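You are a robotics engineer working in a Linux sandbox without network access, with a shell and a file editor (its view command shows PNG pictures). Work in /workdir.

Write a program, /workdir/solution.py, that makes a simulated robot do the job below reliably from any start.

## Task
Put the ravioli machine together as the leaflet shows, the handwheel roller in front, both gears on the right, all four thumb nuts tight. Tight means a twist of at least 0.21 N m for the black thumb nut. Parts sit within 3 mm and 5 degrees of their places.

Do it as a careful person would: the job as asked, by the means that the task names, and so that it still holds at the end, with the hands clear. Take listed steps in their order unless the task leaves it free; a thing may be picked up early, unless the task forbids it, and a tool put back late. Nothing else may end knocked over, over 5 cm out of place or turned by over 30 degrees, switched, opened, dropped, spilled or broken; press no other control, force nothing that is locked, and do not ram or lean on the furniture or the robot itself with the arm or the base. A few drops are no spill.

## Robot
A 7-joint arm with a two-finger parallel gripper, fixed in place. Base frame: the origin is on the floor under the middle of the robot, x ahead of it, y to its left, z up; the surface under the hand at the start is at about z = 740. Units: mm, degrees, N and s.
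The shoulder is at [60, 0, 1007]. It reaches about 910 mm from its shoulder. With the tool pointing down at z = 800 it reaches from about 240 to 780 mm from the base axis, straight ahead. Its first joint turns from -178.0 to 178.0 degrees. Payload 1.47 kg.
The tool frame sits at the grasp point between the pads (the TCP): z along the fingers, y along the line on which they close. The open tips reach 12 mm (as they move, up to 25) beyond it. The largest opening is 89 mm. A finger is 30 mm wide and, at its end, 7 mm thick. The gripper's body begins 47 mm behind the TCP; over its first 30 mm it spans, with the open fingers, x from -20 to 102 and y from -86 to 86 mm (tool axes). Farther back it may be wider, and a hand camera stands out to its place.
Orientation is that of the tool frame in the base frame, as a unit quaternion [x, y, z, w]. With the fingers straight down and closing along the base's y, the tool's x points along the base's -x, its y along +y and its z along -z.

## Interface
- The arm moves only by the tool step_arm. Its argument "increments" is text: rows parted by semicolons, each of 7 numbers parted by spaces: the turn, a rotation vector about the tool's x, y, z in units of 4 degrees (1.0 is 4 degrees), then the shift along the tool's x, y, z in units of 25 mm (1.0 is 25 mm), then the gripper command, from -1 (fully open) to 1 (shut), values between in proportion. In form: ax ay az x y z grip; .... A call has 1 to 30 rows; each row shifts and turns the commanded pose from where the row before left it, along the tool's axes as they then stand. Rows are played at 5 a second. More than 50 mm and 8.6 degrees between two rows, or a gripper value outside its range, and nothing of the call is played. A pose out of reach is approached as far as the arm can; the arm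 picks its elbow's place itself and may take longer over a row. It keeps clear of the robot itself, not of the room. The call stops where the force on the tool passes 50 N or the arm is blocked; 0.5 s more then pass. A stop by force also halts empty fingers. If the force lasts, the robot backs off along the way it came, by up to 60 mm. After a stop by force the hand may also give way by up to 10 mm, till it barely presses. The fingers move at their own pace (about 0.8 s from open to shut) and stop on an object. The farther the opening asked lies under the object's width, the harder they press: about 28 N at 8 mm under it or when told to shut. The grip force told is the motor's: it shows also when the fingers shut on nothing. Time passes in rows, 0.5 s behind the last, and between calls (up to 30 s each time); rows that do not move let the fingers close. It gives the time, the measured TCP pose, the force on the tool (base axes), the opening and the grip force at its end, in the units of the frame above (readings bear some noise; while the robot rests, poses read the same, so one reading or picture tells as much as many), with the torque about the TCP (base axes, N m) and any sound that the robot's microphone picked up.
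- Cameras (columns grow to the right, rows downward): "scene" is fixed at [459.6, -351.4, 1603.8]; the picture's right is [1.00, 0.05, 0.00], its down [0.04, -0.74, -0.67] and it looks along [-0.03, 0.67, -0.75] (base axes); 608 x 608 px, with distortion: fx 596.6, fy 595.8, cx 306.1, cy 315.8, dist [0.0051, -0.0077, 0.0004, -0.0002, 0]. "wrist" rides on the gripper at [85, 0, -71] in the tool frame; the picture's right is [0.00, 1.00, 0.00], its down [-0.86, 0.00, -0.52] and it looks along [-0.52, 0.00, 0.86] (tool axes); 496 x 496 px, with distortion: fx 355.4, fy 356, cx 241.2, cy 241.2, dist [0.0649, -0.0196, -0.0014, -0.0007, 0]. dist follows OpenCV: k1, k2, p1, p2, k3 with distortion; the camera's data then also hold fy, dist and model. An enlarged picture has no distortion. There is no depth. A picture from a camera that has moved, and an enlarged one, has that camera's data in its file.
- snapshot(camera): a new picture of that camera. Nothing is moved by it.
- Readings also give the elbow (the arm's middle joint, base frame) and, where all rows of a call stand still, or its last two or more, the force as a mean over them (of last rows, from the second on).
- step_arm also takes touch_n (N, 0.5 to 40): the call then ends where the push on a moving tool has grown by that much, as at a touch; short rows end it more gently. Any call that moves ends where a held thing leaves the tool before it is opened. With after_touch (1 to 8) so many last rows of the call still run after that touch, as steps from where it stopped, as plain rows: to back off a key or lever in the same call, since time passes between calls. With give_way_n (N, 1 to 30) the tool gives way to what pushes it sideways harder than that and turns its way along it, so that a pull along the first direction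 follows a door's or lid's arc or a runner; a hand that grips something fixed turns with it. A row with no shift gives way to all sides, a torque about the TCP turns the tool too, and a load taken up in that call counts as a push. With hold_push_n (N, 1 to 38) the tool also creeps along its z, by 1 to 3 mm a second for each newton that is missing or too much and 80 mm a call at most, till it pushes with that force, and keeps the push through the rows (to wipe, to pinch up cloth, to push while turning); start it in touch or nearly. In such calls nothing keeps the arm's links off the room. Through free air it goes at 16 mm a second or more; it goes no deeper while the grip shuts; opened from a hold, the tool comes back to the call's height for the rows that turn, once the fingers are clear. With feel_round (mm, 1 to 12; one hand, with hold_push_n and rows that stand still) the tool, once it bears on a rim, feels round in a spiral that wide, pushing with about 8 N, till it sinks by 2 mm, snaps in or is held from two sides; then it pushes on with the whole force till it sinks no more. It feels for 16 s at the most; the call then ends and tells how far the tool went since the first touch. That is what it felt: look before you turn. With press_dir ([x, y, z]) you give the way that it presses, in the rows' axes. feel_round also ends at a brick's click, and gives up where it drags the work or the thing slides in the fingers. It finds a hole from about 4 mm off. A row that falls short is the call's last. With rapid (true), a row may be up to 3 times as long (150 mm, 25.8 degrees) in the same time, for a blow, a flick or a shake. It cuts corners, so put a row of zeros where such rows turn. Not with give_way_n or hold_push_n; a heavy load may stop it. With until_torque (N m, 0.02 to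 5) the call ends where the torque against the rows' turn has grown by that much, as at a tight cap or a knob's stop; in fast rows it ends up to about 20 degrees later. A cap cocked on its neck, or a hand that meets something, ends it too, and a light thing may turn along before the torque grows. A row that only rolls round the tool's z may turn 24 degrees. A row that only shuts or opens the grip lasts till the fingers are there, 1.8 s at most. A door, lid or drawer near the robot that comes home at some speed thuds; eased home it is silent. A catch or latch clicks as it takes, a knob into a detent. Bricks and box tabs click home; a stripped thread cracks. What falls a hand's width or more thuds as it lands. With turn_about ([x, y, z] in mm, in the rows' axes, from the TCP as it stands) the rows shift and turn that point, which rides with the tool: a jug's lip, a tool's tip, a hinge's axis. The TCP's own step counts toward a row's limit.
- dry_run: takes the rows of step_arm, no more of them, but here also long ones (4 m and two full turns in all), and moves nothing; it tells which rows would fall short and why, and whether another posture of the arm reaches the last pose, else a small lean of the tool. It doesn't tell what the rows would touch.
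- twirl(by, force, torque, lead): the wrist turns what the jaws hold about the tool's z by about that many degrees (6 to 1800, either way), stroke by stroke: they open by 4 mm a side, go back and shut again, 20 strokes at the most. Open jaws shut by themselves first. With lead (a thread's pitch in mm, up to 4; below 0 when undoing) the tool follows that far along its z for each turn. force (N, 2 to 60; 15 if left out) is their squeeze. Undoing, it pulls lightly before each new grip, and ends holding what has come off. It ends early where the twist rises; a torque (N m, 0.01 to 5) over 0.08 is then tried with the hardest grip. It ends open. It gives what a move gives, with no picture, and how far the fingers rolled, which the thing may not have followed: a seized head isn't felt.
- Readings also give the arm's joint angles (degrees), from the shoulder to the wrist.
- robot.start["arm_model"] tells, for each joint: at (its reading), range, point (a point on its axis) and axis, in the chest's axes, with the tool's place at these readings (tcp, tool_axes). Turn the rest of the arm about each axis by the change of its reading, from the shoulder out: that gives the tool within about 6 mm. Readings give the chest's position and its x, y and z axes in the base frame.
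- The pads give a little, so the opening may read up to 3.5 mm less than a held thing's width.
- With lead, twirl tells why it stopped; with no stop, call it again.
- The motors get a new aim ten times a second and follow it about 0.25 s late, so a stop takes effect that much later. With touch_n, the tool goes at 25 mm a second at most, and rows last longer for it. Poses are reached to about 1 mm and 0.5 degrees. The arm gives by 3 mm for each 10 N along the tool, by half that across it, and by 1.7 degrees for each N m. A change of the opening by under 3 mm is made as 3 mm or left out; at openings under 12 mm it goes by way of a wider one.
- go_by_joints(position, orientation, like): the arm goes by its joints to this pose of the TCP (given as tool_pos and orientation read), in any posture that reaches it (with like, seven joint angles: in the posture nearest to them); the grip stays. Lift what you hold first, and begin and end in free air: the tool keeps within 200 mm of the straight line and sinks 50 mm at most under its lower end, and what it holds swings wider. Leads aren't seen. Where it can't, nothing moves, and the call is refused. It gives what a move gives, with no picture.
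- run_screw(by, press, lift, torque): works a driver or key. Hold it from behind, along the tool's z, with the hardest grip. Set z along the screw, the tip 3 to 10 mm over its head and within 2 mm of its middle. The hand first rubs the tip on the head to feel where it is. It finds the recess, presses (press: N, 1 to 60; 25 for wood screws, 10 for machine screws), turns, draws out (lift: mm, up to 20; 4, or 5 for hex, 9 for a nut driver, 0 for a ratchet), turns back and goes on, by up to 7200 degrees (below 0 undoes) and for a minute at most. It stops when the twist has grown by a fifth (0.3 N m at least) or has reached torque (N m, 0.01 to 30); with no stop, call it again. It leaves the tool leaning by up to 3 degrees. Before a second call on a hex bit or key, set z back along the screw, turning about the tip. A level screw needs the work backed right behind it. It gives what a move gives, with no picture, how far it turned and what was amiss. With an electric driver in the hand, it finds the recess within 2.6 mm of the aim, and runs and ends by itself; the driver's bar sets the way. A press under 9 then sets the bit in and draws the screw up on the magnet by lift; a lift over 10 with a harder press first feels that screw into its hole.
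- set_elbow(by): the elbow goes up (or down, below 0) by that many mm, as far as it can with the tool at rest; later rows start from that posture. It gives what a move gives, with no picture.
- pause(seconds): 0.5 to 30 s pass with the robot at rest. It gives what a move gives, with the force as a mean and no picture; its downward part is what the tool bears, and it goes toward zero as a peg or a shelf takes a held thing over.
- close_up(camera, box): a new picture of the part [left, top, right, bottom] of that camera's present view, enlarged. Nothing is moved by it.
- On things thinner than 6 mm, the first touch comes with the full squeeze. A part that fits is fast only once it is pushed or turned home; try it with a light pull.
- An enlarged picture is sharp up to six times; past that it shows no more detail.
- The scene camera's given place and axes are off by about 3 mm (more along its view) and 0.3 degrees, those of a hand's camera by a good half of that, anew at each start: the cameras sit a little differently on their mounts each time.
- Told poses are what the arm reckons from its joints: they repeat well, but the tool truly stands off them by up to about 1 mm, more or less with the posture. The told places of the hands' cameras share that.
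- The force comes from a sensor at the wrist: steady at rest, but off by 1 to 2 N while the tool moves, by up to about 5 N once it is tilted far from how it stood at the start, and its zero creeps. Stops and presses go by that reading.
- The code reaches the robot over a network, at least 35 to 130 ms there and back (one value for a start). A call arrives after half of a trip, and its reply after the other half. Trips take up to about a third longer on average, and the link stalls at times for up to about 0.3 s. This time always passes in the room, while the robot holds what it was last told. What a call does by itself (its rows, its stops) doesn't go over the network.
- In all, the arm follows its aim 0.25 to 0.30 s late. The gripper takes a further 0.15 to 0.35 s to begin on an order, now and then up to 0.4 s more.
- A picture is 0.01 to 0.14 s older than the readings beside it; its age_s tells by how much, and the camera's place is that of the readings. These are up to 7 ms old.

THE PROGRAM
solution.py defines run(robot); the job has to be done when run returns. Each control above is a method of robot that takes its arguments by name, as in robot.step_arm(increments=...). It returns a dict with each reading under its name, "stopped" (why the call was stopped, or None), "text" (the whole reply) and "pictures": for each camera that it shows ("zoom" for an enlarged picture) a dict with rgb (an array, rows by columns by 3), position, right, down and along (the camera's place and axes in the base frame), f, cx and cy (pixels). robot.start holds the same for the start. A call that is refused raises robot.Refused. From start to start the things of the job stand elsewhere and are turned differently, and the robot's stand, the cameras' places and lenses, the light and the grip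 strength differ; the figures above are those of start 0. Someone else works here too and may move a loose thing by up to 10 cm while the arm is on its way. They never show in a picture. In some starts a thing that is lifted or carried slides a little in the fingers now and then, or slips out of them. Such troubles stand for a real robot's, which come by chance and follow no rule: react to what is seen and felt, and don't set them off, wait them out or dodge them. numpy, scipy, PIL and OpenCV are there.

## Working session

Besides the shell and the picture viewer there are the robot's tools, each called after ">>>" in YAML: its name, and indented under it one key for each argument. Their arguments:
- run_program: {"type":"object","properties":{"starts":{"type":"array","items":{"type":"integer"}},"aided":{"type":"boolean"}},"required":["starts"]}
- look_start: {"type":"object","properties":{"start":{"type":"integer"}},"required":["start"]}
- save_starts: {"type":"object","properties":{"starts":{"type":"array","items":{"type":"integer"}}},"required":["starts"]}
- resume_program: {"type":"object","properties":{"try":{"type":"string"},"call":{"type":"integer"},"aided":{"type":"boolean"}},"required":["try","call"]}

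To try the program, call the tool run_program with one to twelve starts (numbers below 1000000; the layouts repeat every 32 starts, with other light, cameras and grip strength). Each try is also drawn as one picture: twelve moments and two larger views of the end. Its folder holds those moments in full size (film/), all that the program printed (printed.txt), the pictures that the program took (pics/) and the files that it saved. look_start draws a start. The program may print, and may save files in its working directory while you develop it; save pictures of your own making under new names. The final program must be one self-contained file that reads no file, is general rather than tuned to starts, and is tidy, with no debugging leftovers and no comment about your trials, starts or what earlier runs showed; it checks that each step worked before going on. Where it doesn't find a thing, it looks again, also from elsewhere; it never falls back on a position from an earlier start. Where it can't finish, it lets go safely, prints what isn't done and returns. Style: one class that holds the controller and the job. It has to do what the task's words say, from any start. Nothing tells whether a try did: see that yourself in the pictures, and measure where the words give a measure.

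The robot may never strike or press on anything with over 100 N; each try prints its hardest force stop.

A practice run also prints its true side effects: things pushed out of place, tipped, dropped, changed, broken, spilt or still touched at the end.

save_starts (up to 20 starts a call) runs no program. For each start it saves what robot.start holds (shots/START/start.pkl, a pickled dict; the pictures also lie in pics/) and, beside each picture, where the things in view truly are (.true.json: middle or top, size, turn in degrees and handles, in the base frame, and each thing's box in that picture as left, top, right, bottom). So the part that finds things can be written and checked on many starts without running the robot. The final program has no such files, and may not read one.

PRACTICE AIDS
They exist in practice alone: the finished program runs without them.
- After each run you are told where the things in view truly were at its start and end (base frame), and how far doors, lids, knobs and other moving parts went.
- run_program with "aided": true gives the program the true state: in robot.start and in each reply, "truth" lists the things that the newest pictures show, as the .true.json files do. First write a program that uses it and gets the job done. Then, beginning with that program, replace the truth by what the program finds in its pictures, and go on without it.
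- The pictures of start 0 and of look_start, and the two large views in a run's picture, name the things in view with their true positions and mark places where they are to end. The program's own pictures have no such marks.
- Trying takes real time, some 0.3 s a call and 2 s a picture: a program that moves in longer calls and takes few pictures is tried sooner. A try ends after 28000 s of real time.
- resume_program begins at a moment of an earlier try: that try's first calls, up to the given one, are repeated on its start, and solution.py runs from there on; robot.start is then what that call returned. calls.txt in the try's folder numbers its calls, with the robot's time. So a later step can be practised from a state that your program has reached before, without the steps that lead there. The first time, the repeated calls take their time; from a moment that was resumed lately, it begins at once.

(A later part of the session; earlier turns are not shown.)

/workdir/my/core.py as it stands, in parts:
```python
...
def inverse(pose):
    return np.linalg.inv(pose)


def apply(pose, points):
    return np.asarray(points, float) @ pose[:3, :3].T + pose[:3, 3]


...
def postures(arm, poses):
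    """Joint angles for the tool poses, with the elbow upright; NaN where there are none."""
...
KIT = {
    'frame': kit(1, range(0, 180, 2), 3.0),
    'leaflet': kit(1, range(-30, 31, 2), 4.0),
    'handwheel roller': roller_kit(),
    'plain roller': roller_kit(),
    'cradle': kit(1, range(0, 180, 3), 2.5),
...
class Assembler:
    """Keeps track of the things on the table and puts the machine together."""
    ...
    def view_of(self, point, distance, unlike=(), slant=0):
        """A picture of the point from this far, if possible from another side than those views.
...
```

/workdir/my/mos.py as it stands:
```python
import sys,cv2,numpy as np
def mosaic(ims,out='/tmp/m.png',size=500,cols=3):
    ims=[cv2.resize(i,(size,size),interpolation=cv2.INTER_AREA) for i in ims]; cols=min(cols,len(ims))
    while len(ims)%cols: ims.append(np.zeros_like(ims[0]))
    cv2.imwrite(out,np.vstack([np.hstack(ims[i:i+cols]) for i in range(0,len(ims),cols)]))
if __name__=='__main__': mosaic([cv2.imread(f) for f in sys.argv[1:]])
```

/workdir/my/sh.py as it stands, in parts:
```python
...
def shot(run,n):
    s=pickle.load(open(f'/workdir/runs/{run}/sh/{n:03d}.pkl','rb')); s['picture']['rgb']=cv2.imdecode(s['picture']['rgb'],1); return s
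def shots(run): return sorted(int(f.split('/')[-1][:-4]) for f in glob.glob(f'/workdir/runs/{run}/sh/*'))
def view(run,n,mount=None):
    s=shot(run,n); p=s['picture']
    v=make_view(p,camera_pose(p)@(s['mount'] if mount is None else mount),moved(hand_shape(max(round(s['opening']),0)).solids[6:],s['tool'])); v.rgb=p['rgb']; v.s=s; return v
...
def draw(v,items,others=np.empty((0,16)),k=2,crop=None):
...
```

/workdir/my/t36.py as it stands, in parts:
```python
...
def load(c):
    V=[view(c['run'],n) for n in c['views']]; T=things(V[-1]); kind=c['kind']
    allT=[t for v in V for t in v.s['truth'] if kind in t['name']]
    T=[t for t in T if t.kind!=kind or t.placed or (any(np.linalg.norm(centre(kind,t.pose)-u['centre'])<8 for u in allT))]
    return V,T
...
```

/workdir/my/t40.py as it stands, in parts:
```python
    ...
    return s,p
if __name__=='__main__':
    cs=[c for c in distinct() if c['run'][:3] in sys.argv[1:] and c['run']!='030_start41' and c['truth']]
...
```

```bash
cd /workdir/my; ./lg 032 41 50 76 | cut -c1-190; ./lg 032 103 704 745 | cut -c1-190; ls -l --time-style=+%H:%M /workdir/runs/032_start43/state_* | awk '{print $6,$7}' | sed 's/.*\(..:..\).*state_/\1 /' | sort -k2 -n | awk 'NR%12==0' | tr '\n' ' '
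```

```text
   #51 127s go_by [-430.0 -143.8  122.3] F[ 0.0  0.0 -0.2] w0.0 
   #52 128s step_ [-428.9 -142.4  123.2] F[-0.2  0.3 -0.1] w34.8 
line_up moved [0.8 0.7 0.0] [-0.0  0.0 -0.7] credit 0.53 TRUE-ours [-1.1 -1.2  0.0] tilt 0
   #54 133s step_t [-429.4 -142.3   33.0] F[-0.1  0.3 -0.2] w34.8 
   #55 134s step_ [-429.4 -142.3   33.0] F[-0.1  0.1  0.1] w24.8 
   #56 137s step_t [-429.5 -141.9   78.3] F[-0.2  0.0 -0.5] w24.8 
FUMBLE white bearing at [-429.7 -141.7   45.3]
   #58 140s step_ [-429.2 -142.3   87.9] F[-0.4  0.1 -0.2] w20.8 
Setback: the white bearing slipped out of the fingers
RECOVER spot [-429.5 -142.2   54.9] truth [-435 -154   11]/0 [-167  -58   11]/0 [ -37 -118   11]/0 [-316  -79   11]/0
CASE 59 white bearing [(array([-435.0, -154.0,   11.0]), 0)]
   #60 142s go_by [-444.4 -159.8  237.2] F[ 0.3  0.4 -0.3] w20.8 
   #61 143s step_ [-444.5 -159.4  236.9] F[-0.1  0.4  0.1] w88.0 
   #63 147s go_by [-421.0 -135.4  237.5] F[-0.2  0.4  0.0] w88.0 
gather 2 views 2s: whi[-434 -153    0]c62 lacking []
== #64 white bearing -> [-85.0  26.5  76.0]  from [ -35.9 -118.1    0.0] w25 c0.0 tilt0 | seat drop 0.0 tilt0 (3s cpu)
   #65 169s step_ [-420.9 -135.5  237.5] F[-0.2  0.3 -0.1] w34.8 
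   #66 172s go_by [ -35.9 -117.7  177.7] F[-0.4  0.3  0.0] w34.8 
   #67 175s step_t [ -35.8 -118.7  124.0] F[-0.1  0.2  0.0] w34.8 
line_up moved [-0.2  0.1  0.0] [-0.0 -0.0  0.7] credit 0.48 TRUE-ours [-1.1  0.2  0.0] tilt 0
   #69 180s step_t [ -36.0 -118.5   32.5] F[-0.3  0.1 -0.2] w34.8 
   #70 181s step_ [ -36.0 -118.5   32.5] F[0.0 0.2 0.0] w0.0 
   #71 183s step_ [ -36.0 -118.6   32.5] F[-0.4  0.4  0.0] w34.8 
   #72 184s step_ [ -36.3 -118.4  124.5] F[ 0.2  0.2 -0.3] w34.8 
Setback: the fingers missed the white bearing.
RECOVER spot [ -35.9 -118.1    0.0] truth [-167  -58   11]/0 [-112 -114   11]/0
   #74 186s go_by [ -34.6 -106.8  238.1] F[ 0.1  0.5 -0.5] w34.8 
   #75 188s step_ [ -34.7 -107.0  237.7] F[ 0.1  0.2 -0.2] w88.3 
   #704 2225s go_by [ -71.9 -138.0  177.1] F[-0.3  0.5 -0.7] w26.8 
FUMBLE nut at [ -71.8 -138.3  147.9]
   #706 2228s step_ [ -71.3 -137.6  186.5] F[-0.4  0.7 -0.2] w23.2 
Setback: the nut slipped out of the fingers
RECOVER spot [ -71.2 -137.9  157.3] truth 
CASE 707 nut []
   #708 2230s go_by [ -94.4 -139.3  237.0] F[-0.7  0.9 -0.1] w23.2 
   #709 2232s step_ [ -94.1 -139.5  236.8] F[-0.4  0.8 -0.3] w88.0 
   #711 2235s go_by [ -60.3 -139.3  237.8] F[ 0.0  0.5 -0.2] w88.0 
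gather 2 views 1s: nut[ -82 -150   19]up[ 0.0 -0.0 -1.0]c64 lacking []
== #712 nut -> [-85.0 -60.0 132.0]  from [  -7.2 -161.7    0.0] w27 c0.0 tilt0 | seat drop 0.0 tilt0 (1s cpu)
   #713 2239s step_ [ -60.1 -139.4  237.8] F[-0.1  0.5 -0.3] w36.9 
   #714 2241s go_by [  -6.8 -161.7  118.8] F[-0.6  0.4  0.0] w36.9 
line_up moved [ 0.6  0.8 -0.0] [-0.0  0.0 90.3] credit 0.65 
   #716 2246s step_t [  -7.1 -161.2   29.3] F[-0.5  0.7 -0.3] w36.9 
   #717 2247s step_ [  -7.1 -161.2   29.4] F[-0.5  0.7 -0.1] w26.8 
   #718 2250s step_t [  -7.4 -161.3   74.7] F[-0.5  0.4 -0.6] w26.8 
   #719 2251s step_ [  -7.2 -160.9   99.6] F[-0.5  0.6 -0.4] w26.8 
   #720 2253s go_by [-85.0 -60.0 244.1] F[-0.7  0.1 -0.3] w26.8 
   #721 2256s step_t [-85.3 -59.9 189.2] F[-0.4  0.7 -0.4] w26.8 
in hand moved [-0.0  0.0 -0.1] [0.0 0.1 0.0] credit 0.58 
frame error [0.5 0.6 0.0] [-0.0  0.0  0.1]
   #723 2259s step_t [-84.6 -59.8 169.2] F[-0.6  2.3  2.8] w26.8 
   #724 2260s step_ [-84.7 -60.1 166.5] F[-0.2  0.6  0.0] w43.1 
   #725 2262s step_ [-83.9 -60.5 257.3] F[-0.2  0.2 -0.4] w43.1 
== #725 nut -> [ 85.0  60.0 132.0]  from [ 130.4 -120.9   -0.0] w27 c0.0 tilt0 | seat drop 0.0 tilt0 (0s cpu)
   #726 2264s step_ [-83.8 -60.4 257.0] F[-0.3  0.3 -0.4] w37.2 
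   #727 2266s go_by [ 130.7 -121.7  173.5] F[-0.3  0.6 -0.2] w37.2 
   #728 2269s step_t [ 130.2 -120.2  119.1] F[-0.4  0.7 -0.1] w37.2 
line_up moved [ 0.3  0.2 -0.0] [  -0.0   -0.0 -134.1] credit 0.66 
   #730 2274s step_t [ 131.0 -120.7   29.5] F[-0.5  0.8 -0.2] w37.2 
   #731 2276s step_ [ 131.0 -120.8   29.4] F[-0.6  0.8  0.0] w26.8 
   #732 2278s step_t [ 131.5 -121.0   75.0] F[ 0.0  0.7 -0.5] w26.8 
   #733 2280s step_ [ 131.5 -121.0  169.8] F[-0.1  1.0 -0.6] w26.8 
   #734 2282s go_by [ 84.4  59.6 214.7] F[-0.7  0.5 -0.4] w26.8 
   #735 2284s step_t [ 85.5  60.2 189.0] F[-0.4  0.7 -0.3] w26.8 
in hand moved [-0.0 -0.0 -0.1] [-0.0 -0.1 -0.0] credit 0.63 TRUE-ours [-171.0   -0.0  -18.3] tilt 0
frame error [ 0.4  0.5 -0.1] [0.0 0.0 0.0]
   #737 2287s step_t [ 85.6  60.5 168.9] F[-0.2  0.7  0.2] w26.8 TOUCH 
   #738 2288s step_ [ 85.6  60.4 168.8] F[-0.4  0.4  0.0] w43.1 
   #739 2290s step_ [ 85.6  60.8 229.3] F[-0.6  0.4 -0.5] w43.1 
== #739 nut -> [ 85.0 -60.0 132.0]  from [ -81.7 -150.0   19.0] w27 c3.0 tilt45 | STAGE drop 0.0 tilt45 (14s cpu)
   #740 2305s step_ [ 85.6  60.8 229.1] F[-0.6  0.5 -0.4] w37.2 
   #741 2306s step_ [ 85.6  60.7 254.1] F[-0.3  0.3 -0.1] w37.2 
   #742 2309s go_by [-161.7 -167.7  189.8] F[-0.5  0.4 -1.0] w37.2 
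   #743 2313s step_t [-161.8 -166.7   95.4] F[ 0.3  0.4 -0.4] w37.2 
line_up moved [0.0 0.6 0.0] [  0.0  -0.0 135.6] credit 0.50 
   #745 2318s step_t [ -99.2 -153.5   31.3] F[-0.5  0.4 -0.3] w37.2 
23:21 189.pkl 23:45 362.pkl 00:30 856.pkl 00:47 1068.pkl 00:52 1171.pkl 01:26 1482.pkl 02:12 1679.pkl 04:54 2191.pkl 
```

```bash
cd /workdir/my; ./lg 032 103 745 765 | cut -c1-170; sed -n 436,440p ../runs/032_start41/calls.txt | cut -c1-330;  ./lg 032 41 425 433 | cut -c1-170
```

```text
   #745 2318s step_t [ -99.2 -153.5   31.3] F[-0.5  0.4 -0.3] w37.2 
   #746 2320s step_ [ -99.4 -153.5   31.4] F[-0.4  0.0  0.1] w26.8 
   #747 2322s step_t [ -99.3 -153.9   76.9] F[-0.4  0.5 -1.1] w26.8 
   #748 2324s step_ [ -99.4 -153.7  131.8] F[-0.4  0.7 -0.7] w26.8 
REFUSED go_by_joints [ 95.2  10.8   0.0 142.5  71.2 -29.5 -36.9] from [ 75.5  17.1  -0.6 118.0 -45.1  70.3 -45.4]
   #749 2326s go_by [-346.8 -209.7   89.1] F[-0.6  0.2 -0.3] w26.8 
REFUSED go_by_joints [ 95.2  10.8   0.0 142.5  71.2 -29.5 -36.9] from [ 82.4  13.7   2.6 130.7  10.6  19.9 -39.1]
   #750 2327s go_by [-348.0 -180.0  121.5] F[-0.8  0.4 -0.3] w26.8 
   #751 2329s go_by [-249.6 -175.4  142.6] F[-1.0  0.0 -0.1] w26.8 
   #752 2333s step_t [-249.6 -174.9   46.8] F[-0.8  0.7 -0.3] w26.8 
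in hand moved [-0.2  0.0  0.3] [-0.0  0.7  0.0] credit 0.62 TRUE-ours [-0.7  0.2 -1.1] tilt 90
   #754 2336s step_t [-250.5 -174.9   32.6] F[-1.5 -1.2  4.1] w26.8 
   #755 2338s step_ [-250.6 -174.9   32.6] F[-0.6  0.7  0.2] w42.8 
   #756 2340s step_ [-240.2 -237.2   95.8] F[-0.7  0.2 -0.5] w42.8 
   #757 2342s go_by [-232.3 -145.7  236.5] F[-0.7  0.5 -0.3] w42.8 
   #758 2344s step_ [-232.9 -146.2  236.9] F[-1.1  0.3 -0.4] w88.3 
   #760 2347s go_by [-261.2 -169.4  237.3] F[-0.3  0.2 -0.2] w88.3 
gather 2 views 15s:  lacking ['nut']
   #762 2367s go_by [-168.3 -182.2  273.7] F[-0.8  0.5 -0.4] w88.3 
   #764 2369s go_by [-412.1 -198.8  233.5] F[-0.1  0.6 -0.3] w88.3 
gather 4 views 50s: nut[-261 -451   17]up[ 0.4  0.9 -0.1]c45 lacking []
== #765 nut -> [ 85.0 -60.0 132.0]  from [-260.8 -450.6   17.2] w27 c3.0 tilt48 | STAGE drop 0.0 tilt45 (12s cpu)
436 1805.4 s snapshot
437 1808.0 s step_arm
438 1809.9 s go_by_joints
439 1812.3 s step_arm
440 1814.7 s go_by_joints
   #425 1766s step_ [  35.7 -114.1  243.4] F[ 0.8  0.9 -0.3] w62.1 
   #426 1768s go_by [  2.7 -13.5 237.7] F[ 0.9  0.6 -0.7] w62.1 
   #427 1770s step_ [  3.1 -13.5 237.5] F[ 0.7  0.6 -0.5] w88.0 
   #429 1773s go_by [ -0.6 -50.0 236.8] F[ 0.7  0.5 -0.3] w88.0 
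gather 2 views 0s:  lacking []
== #430 handwheel roller -> [  0.0 -26.5  98.0]  from [  1.2 -24.7  90.9] w52 c1.7 tilt67 | seat drop 0.0 tilt54 (2s cpu)
   #431 1794s step_ [ -0.4 -50.1 236.6] F[ 0.6  0.3 -0.5] w62.1 
   #432 1796s step_ [ -0.7 -50.5 235.9] F[ 0.7  0.3 -0.4] w62.1 
   #433 1800s go_by [  33.9 -117.1  228.7] F[ 0.9  0.6 -0.6] w62.1 
```

```bash
cd /workdir/my; grep RECOVER ../runs/032_start103/log.txt | tail -9 | cut -c1-150 | head -3; cat ../src/p4_arm.py; python - <<'E'
from sh import *
ims=[]
for n in (753,759,761,763,765):
    v=view('032_start103',n); F=inverse(v.s['frame'])
    print(n,[(apply(F,t['centre']).round(),t['tilt']) for t in v.s['truth'] if 'nut' in t['name']]); ims.append(draw(v,[],k=1))
cv2.imwrite('/tmp/m.png',np.hstack(ims[:3]+ims[4:]))
E
```

```text
RECOVER spot [ -71.2 -137.9  157.3] truth 
RECOVER spot [-260.8 -450.6   17.2] truth [-86  60 149]/0 [-254 -155   13]/90
RECOVER spot [-259.6 -418.4   35.1] truth [-86  60 149]/0 [-254 -155   13]/90

# ---------------------------------------------------------------------------
# The arm's kinematics, for many postures at once

def make_arm(start):
    model = start['arm_model']
    chest = pose_of(start['chest axes'], start['chest position'])
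    arm = Record(at=np.array(model['at']), limits=np.array(model['range']),
                 points=apply(chest, model['point']), axes=unit(model['axis']) @ chest[:3, :3].T,
                 tool=tool_pose(start))
    arm.shoulder = arm.points[1]
    arm.links = np.linalg.norm(np.diff(arm.points[[1, 3, 5]], axis=0), axis=1)
    arm.stretch = arm.links.sum()
    return arm


def tool_pose(reply):
    return pose_of(Rotation.from_quat(reply['orientation']).as_matrix().T, reply['tool_pos'])


def forward(arm, joints):
    """Tool poses, and a point and the axis of each joint."""
    link = np.tile(np.eye(4), (len(joints), 1, 1))
    points, axes = [], []
    for point, axis, angle in zip(arm.points, arm.axes, np.radians(joints - arm.at).T):
        points.append(link[:, :3, :3] @ point + link[:, :3, 3])
        axes.append(link[:, :3, :3] @ axis)
        twist = np.zeros((4, 4))
        twist[:3, :3], twist[:3, 3] = np.cross(np.eye(3), axis), np.cross(point, axis)
        link = link @ (np.eye(4) + np.sin(angle)[:, None, None] * twist
                       + (1 - np.cos(angle))[:, None, None] * (twist @ twist))
    return link @ arm.tool, np.stack(points, 1), np.stack(axes, 1)


def rough_postures(arm, poses):
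    """Joint angles that would reach the poses if the tool leaned only in the arm's plane.
    For a level tool the forearm turns over, which keeps the wrist above the hand."""
    flange = poses[:, :3, 3] - 247 * poses[:, :3, 2] - arm.shoulder
    bearing = np.arctan2(flange[:, 1], flange[:, 0])
    outward = poses[:, 0, 2] * np.cos(bearing) + poses[:, 1, 2] * np.sin(bearing)
    leftward = poses[:, 1, 2] * np.cos(bearing) - poses[:, 0, 2] * np.sin(bearing)
    is_level = poses[:, 2, 2] > -0.17
    lean = np.where(is_level, -np.pi / 2, np.arctan2(outward, -poses[:, 2, 2]))
    out = np.hypot(flange[:, 0], flange[:, 1]) - 76 * np.cos(lean)
    up = flange[:, 2] - 76 * np.sin(lean)
    upper, lower = arm.links
    bend = np.arccos(((out**2 + up**2 - upper**2 - lower**2) / (2 * upper * lower)).clip(-1, 0.97))
    shoulder = np.arctan2(out, up) - np.arctan2(lower * np.sin(bend), upper + lower * np.cos(bend))
    joints = np.zeros((len(poses), 7))
    joints[:, [0, 1, 3]] = np.degrees(np.c_[bearing, shoulder, bend]) + (0, -10, 23)
    joints[:, 4] = is_level * np.degrees(np.arctan2(leftward, -outward))
    joints[:, 5] = np.where(is_level, 90, 180 - np.degrees(lean) - joints[:, 1] - joints[:, 3])
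    rest = inverse(forward(arm, joints)[0]) @ poses
    joints[:, 6] = np.degrees(np.arctan2(rest[:, 1, 0] - rest[:, 0, 1], rest[:, 0, 0] + rest[:, 1, 1]))
    return joints


def postures(arm, poses):
    """Joint angles for the tool poses, with the elbow upright; NaN where there are none."""
    joints = rough_postures(arm, poses)
    free, busy = [0, 1, 3, 4, 5, 6], np.arange(len(poses))
    for _ in range(25):
        tool, points, axes = forward(arm, joints[busy])
        error = np.c_[poses[busy, :3, 3] - tool[:, :3, 3],
                      5 * rotation_vector(poses[busy] @ inverse(tool))]
        swept = np.radians(np.cross(axes, tool[:, None, :3, 3] - points))
        slope = np.concatenate([swept, 5 * axes], 2)[:, free]
        step = np.linalg.solve(slope @ slope.transpose(0, 2, 1) + 0.02 * np.eye(6),
                               slope @ error[..., None])[..., 0]
        joints[np.ix_(busy, free)] += step / np.maximum(1, np.abs(step).max(1, keepdims=True) / 25)
        busy = busy[np.abs(error).max(1) > 0.5]
        if not len(busy):
            break
    joints[:, 6] = (joints[:, 6] + 180) % 360 - 180
    joints[busy] = np.nan
    return joints


def stretch(arm, joints):
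    """How far the wrist is from the shoulder."""
    return np.linalg.norm(forward(arm, joints)[1][:, 5] - arm.shoulder, axis=1)


def strain(arm, joints):
    """How awkward each posture is; infinite where the arm should not take it."""
    known = np.nan_to_num(joints)
    reach = stretch(arm, known)
    _, shoulder, _, elbow, forearm, wrist, roll = known.T
    spare = np.minimum(known - arm.limits[:, 0], arm.limits[:, 1] - known)

    def beyond(value, easy, hard):
        return np.maximum((value - easy) / (hard - easy), 0) ** 2

    cost = np.abs(roll) / 200 + 2 * (
        beyond(np.abs(roll), 110, 160) + beyond(np.abs(forearm), 45, 110)
        + beyond(np.abs(wrist), 35, 10) + beyond(-wrist, 50, 85) + beyond(-shoulder, 30, 65)
        + beyond(elbow, 145, 170) + beyond(reach, arm.stretch - 50, arm.stretch - 10))
    fine = ((spare[:, :6].min(1) > 8) & (spare[:, 6] > 15) & ((np.abs(forearm) < 125) | (wrist > 25))
            & (reach < arm.stretch - 6) & ~np.isnan(joints).any(1))
    return np.where(fine, cost, np.inf)


def arm_spheres(arm, joints):
    """Spheres that cover the forearm and the wrist."""
    tool, points, _ = forward(arm, joints)
    elbow, wrist, top = points[:, 3], points[:, 5], tool[:, :3, 3] - 247 * tool[:, :3, 2]
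    centres = [elbow + part * (wrist - elbow) for part in np.linspace(0, 1, 8)]
    return np.stack(centres + [(wrist + top) / 2, top], 1), np.array([70.0] * 8 + [60, 50])

753 [(array([-86.,  60., 149.]), 0), (array([-253., -155.,   28.]), 90)]
759 [(array([-86.,  60., 149.]), 0), (array([-254., -155.,   13.]), 90)]
761 [(array([-86.,  60., 149.]), 0), (array([-254., -155.,   13.]), 90)]
763 [(array([-86.,  60., 149.]), 0), (array([-254., -155.,   13.]), 90)]
765 [(array([-86.,  60., 149.]), 0), (array([-254., -155.,   13.]), 90)]
```

View /tmp/m.png

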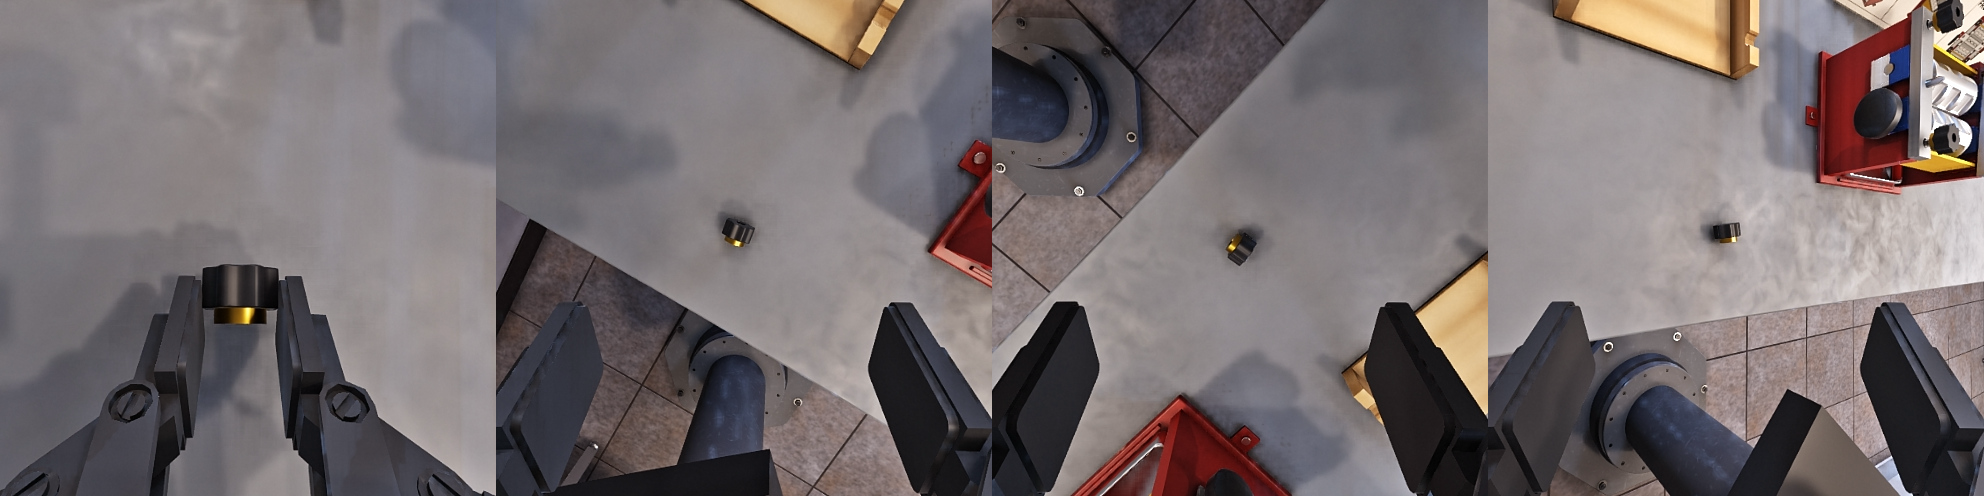

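```bash
cd /workdir/my; cat > t42.py <<'E'
from sh import *
import re
# all review views (first two) after which a small part was gathered
def reviews(run,kinds):
    L=open(f'/workdir/runs/{run}/log.txt').read().split('\n'); S=shots(run); n=0
    for l in L:
        if l.startswith('   #'): n=int(l.split()[0][1:])
        m=re.match(r'gather (\d) views \d+s: (\w\w\w)\[(.*?)\].*?c(\d+)',l)
        if m and m[2] in kinds and n<900:
            p=np.array(m[3].split(),float)
            if -260<p[1]<280:
                ns=[k for k in S if k<=n+1][-int(m[1]):]; nxt=[k for k in S if k>n+1][0]
                s=shot(run,nxt); kind=[k for k in KIT if k[:3]==m[2]][0]
                c=[P for k,P,_,_ in s['things'] if k==kind and np.linalg.norm((inverse(s['frame'])@P)[:3,3]-p)<2]
                if c: yield run,ns,kind,c[0],int(m[4])
if __name__=='__main__':
    ims=[]
    for r in (41,43,96,103):
        for run,ns,kind,P,c in reviews('032_start%d'%r,('whi','nut')):
            if P[2,2]>.9 and c>55 and len(ims)>2: continue
            v=view(run,ns[0]); ctr=apply(P,(0,0,11))
            im=np.vstack([cv2.resize(draw(v,it,k=4,crop=(ctr,28)),(150,150)) for it in ([],[(kind,P)])])
            cv2.putText(im,'%d#%d c%d'%(r,ns[0],c),(2,12),0,0.45,(0,0,255),1); ims.append(im)
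    while len(ims)%10: ims.append(ims[0]*0)
    cv2.imwrite('/tmp/m.png',np.vstack([np.hstack(ims[i:i+10]) for i in range(0,len(ims),10)]))
E
python t42.py
```

```text
(no output)
```

View /tmp/m.png

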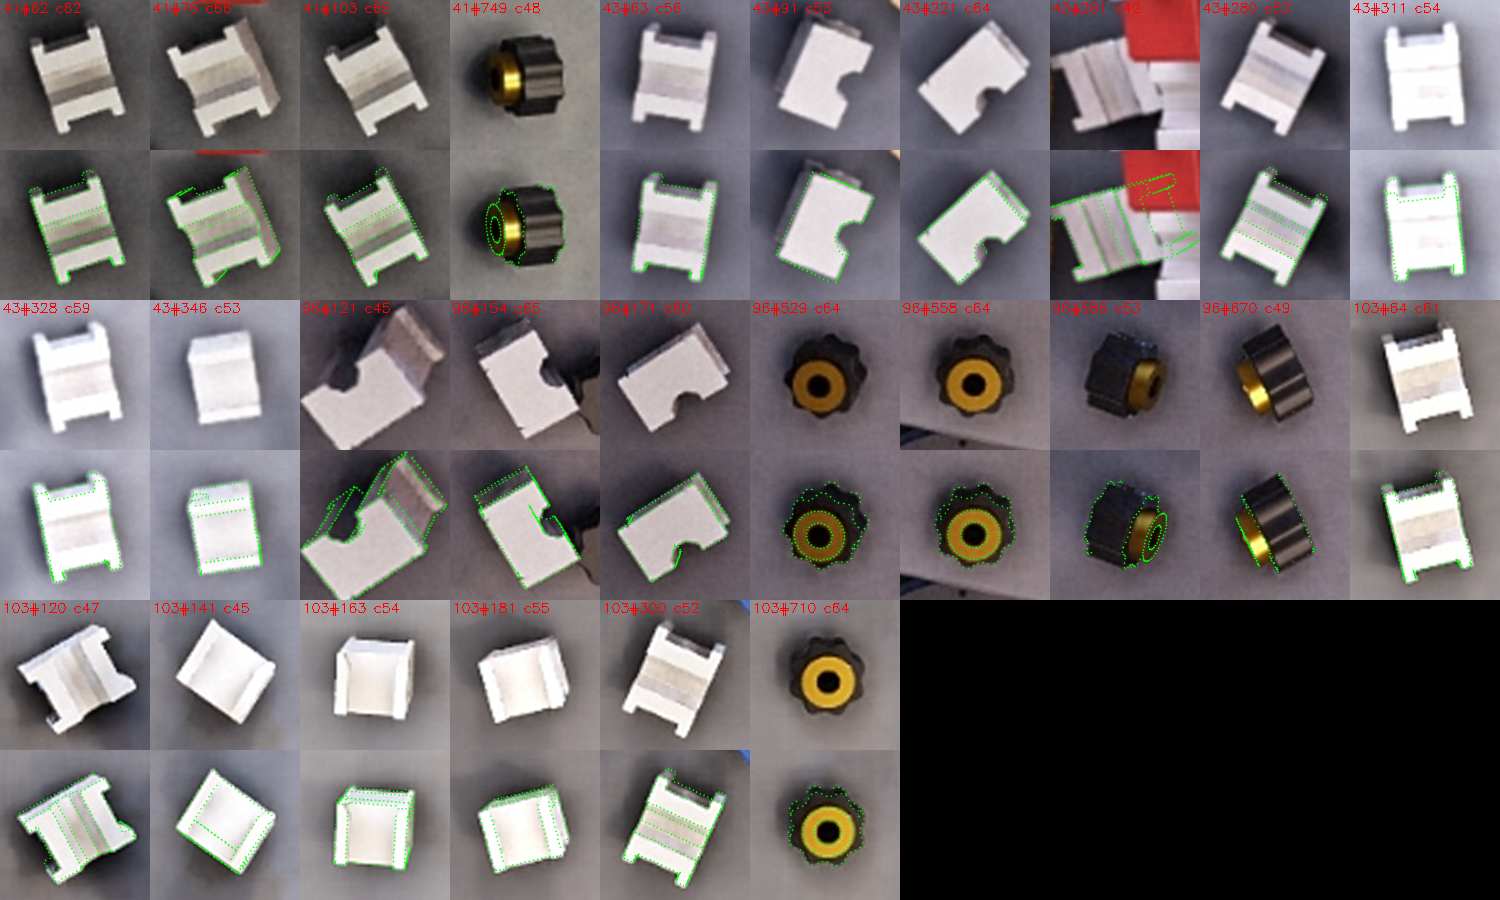

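```bash
cd /workdir/my; python - <<'E'
from sh import *
ims=[]
for run,a in (('032_start96',720),('032_start41',131)):
    for n in [k for k in shots(run) if k>a][:4]:
        v=view(run,n); ims.append(draw(v,[],k=0.8))
cv2.imwrite('/tmp/m.png',np.vstack([np.hstack(ims[:4]),np.hstack(ims[4:])]))
E
./lg 032 96 714 721 | cut -c1-150
```

```text
   #714 1989s step_t [143.2 113.3  71.3] F[ 0.0  0.1 -0.8] w20.0 
   #715 1991s step_ [143.1 113.1  71.2] F[-0.4  0.2 -0.8] w2.9 
   #716 1993s step_t [143.6 112.8 116.2] F[ 0.1  0.1 -2.9] w2.9 
   #717 1996s step_ [143.3 112.3 266.4] F[ 0.0  0.1 -2.6] w2.9 
   #718 1998s go_by [ 92.3  89.4 259.3] F[ 0.2 -0.2 -2.5] w2.9 
FUMBLE hopper at [ 79.5 102.6 185.0]
   #720 2001s step_ [ 93.0  88.9 269.6] F[ 0.0 -0.1 -0.8] w0.0 
Setback: the hopper slipped out of the fingers
RECOVER spot [ 80.2 102.2 195.4] truth 
CASE 721 hopper []
```

View /tmp/m.png

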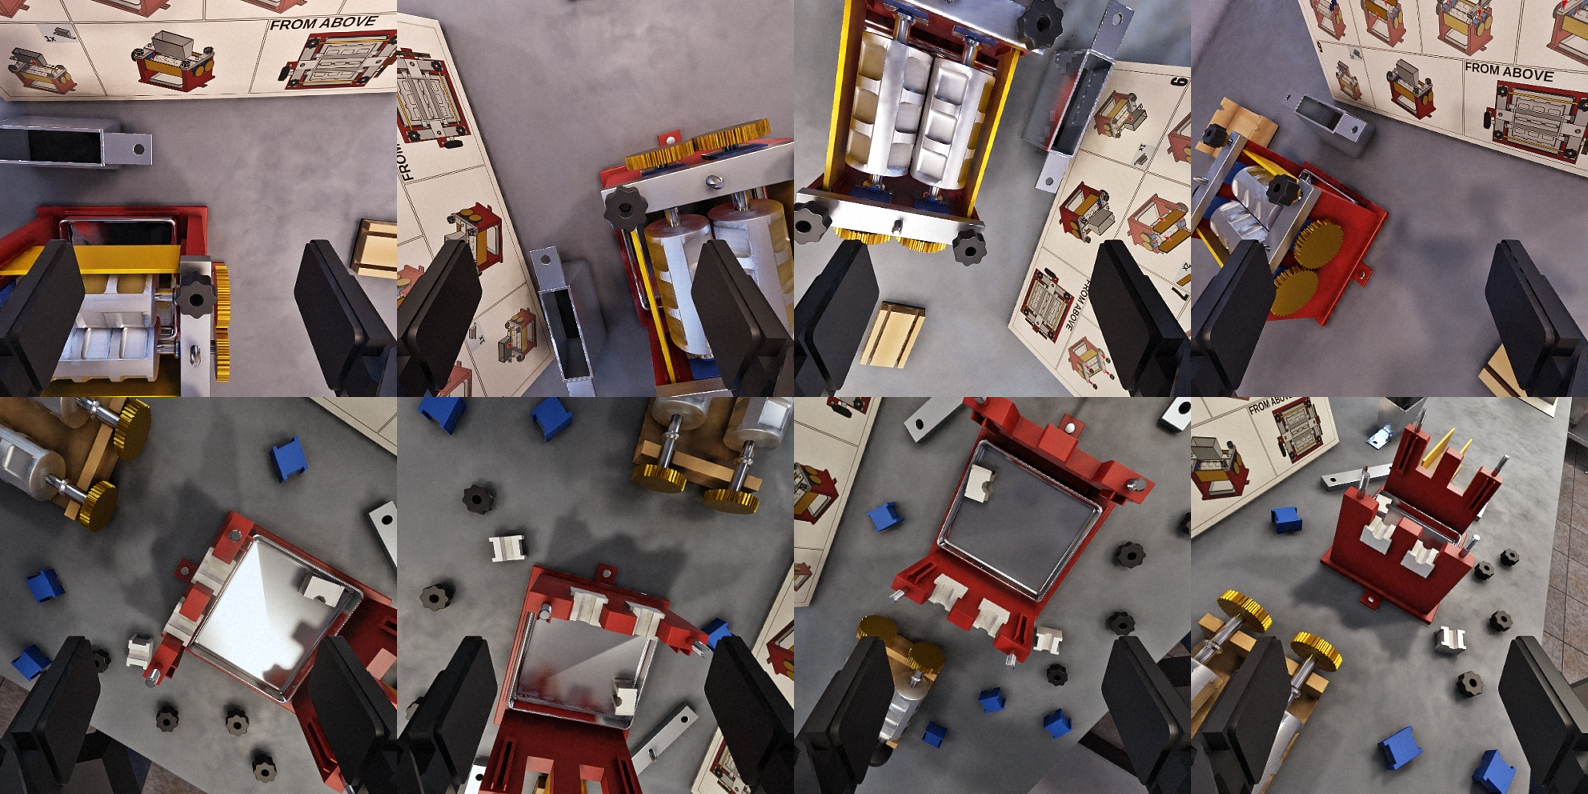

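```bash
cd /workdir/my; cat > t43.py <<'E'
from sh import *
st=pickle.load(open('/workdir/runs/032_start41/state_430.pkl','rb')); s=shot('032_start41',435) if 435 in shots('032_start41') else None
a=Assembler.__new__(Assembler); vars(a).update(st); a.tool=s['tool']; a.opening=62
q=postures(a.arm,a.tool[None])[0]; print('at',q,'tool z',a.tool[:3,2]); a.state['joint angles']=q
def mv(*g,**k): print('move to',g[0][:3,2],'planned joints',postures(a.arm,g[0][None])[0]); a.tool=g[-1]; return True
def sw(p,j): print('swing',j); raise SystemExit
a.move=mv; a.swing=sw
a.view_of(apply(a.frame,(0,-26.5,98)),270,[],slant=30)
E
python t43.py
```

```text
at [  5.5  24.8   0.  164.7 -57.2 -72.1 -85.5] tool z [ 0.4  0.8 -0.4]
move to [ 0.4  0.9 -0.2] planned joints [ 13.6  -2.4   0.  168.8 127.2  72.2 107.3]
swing [ 34.  -20.1   0.  141.6  20.   34.8  10.7]
```

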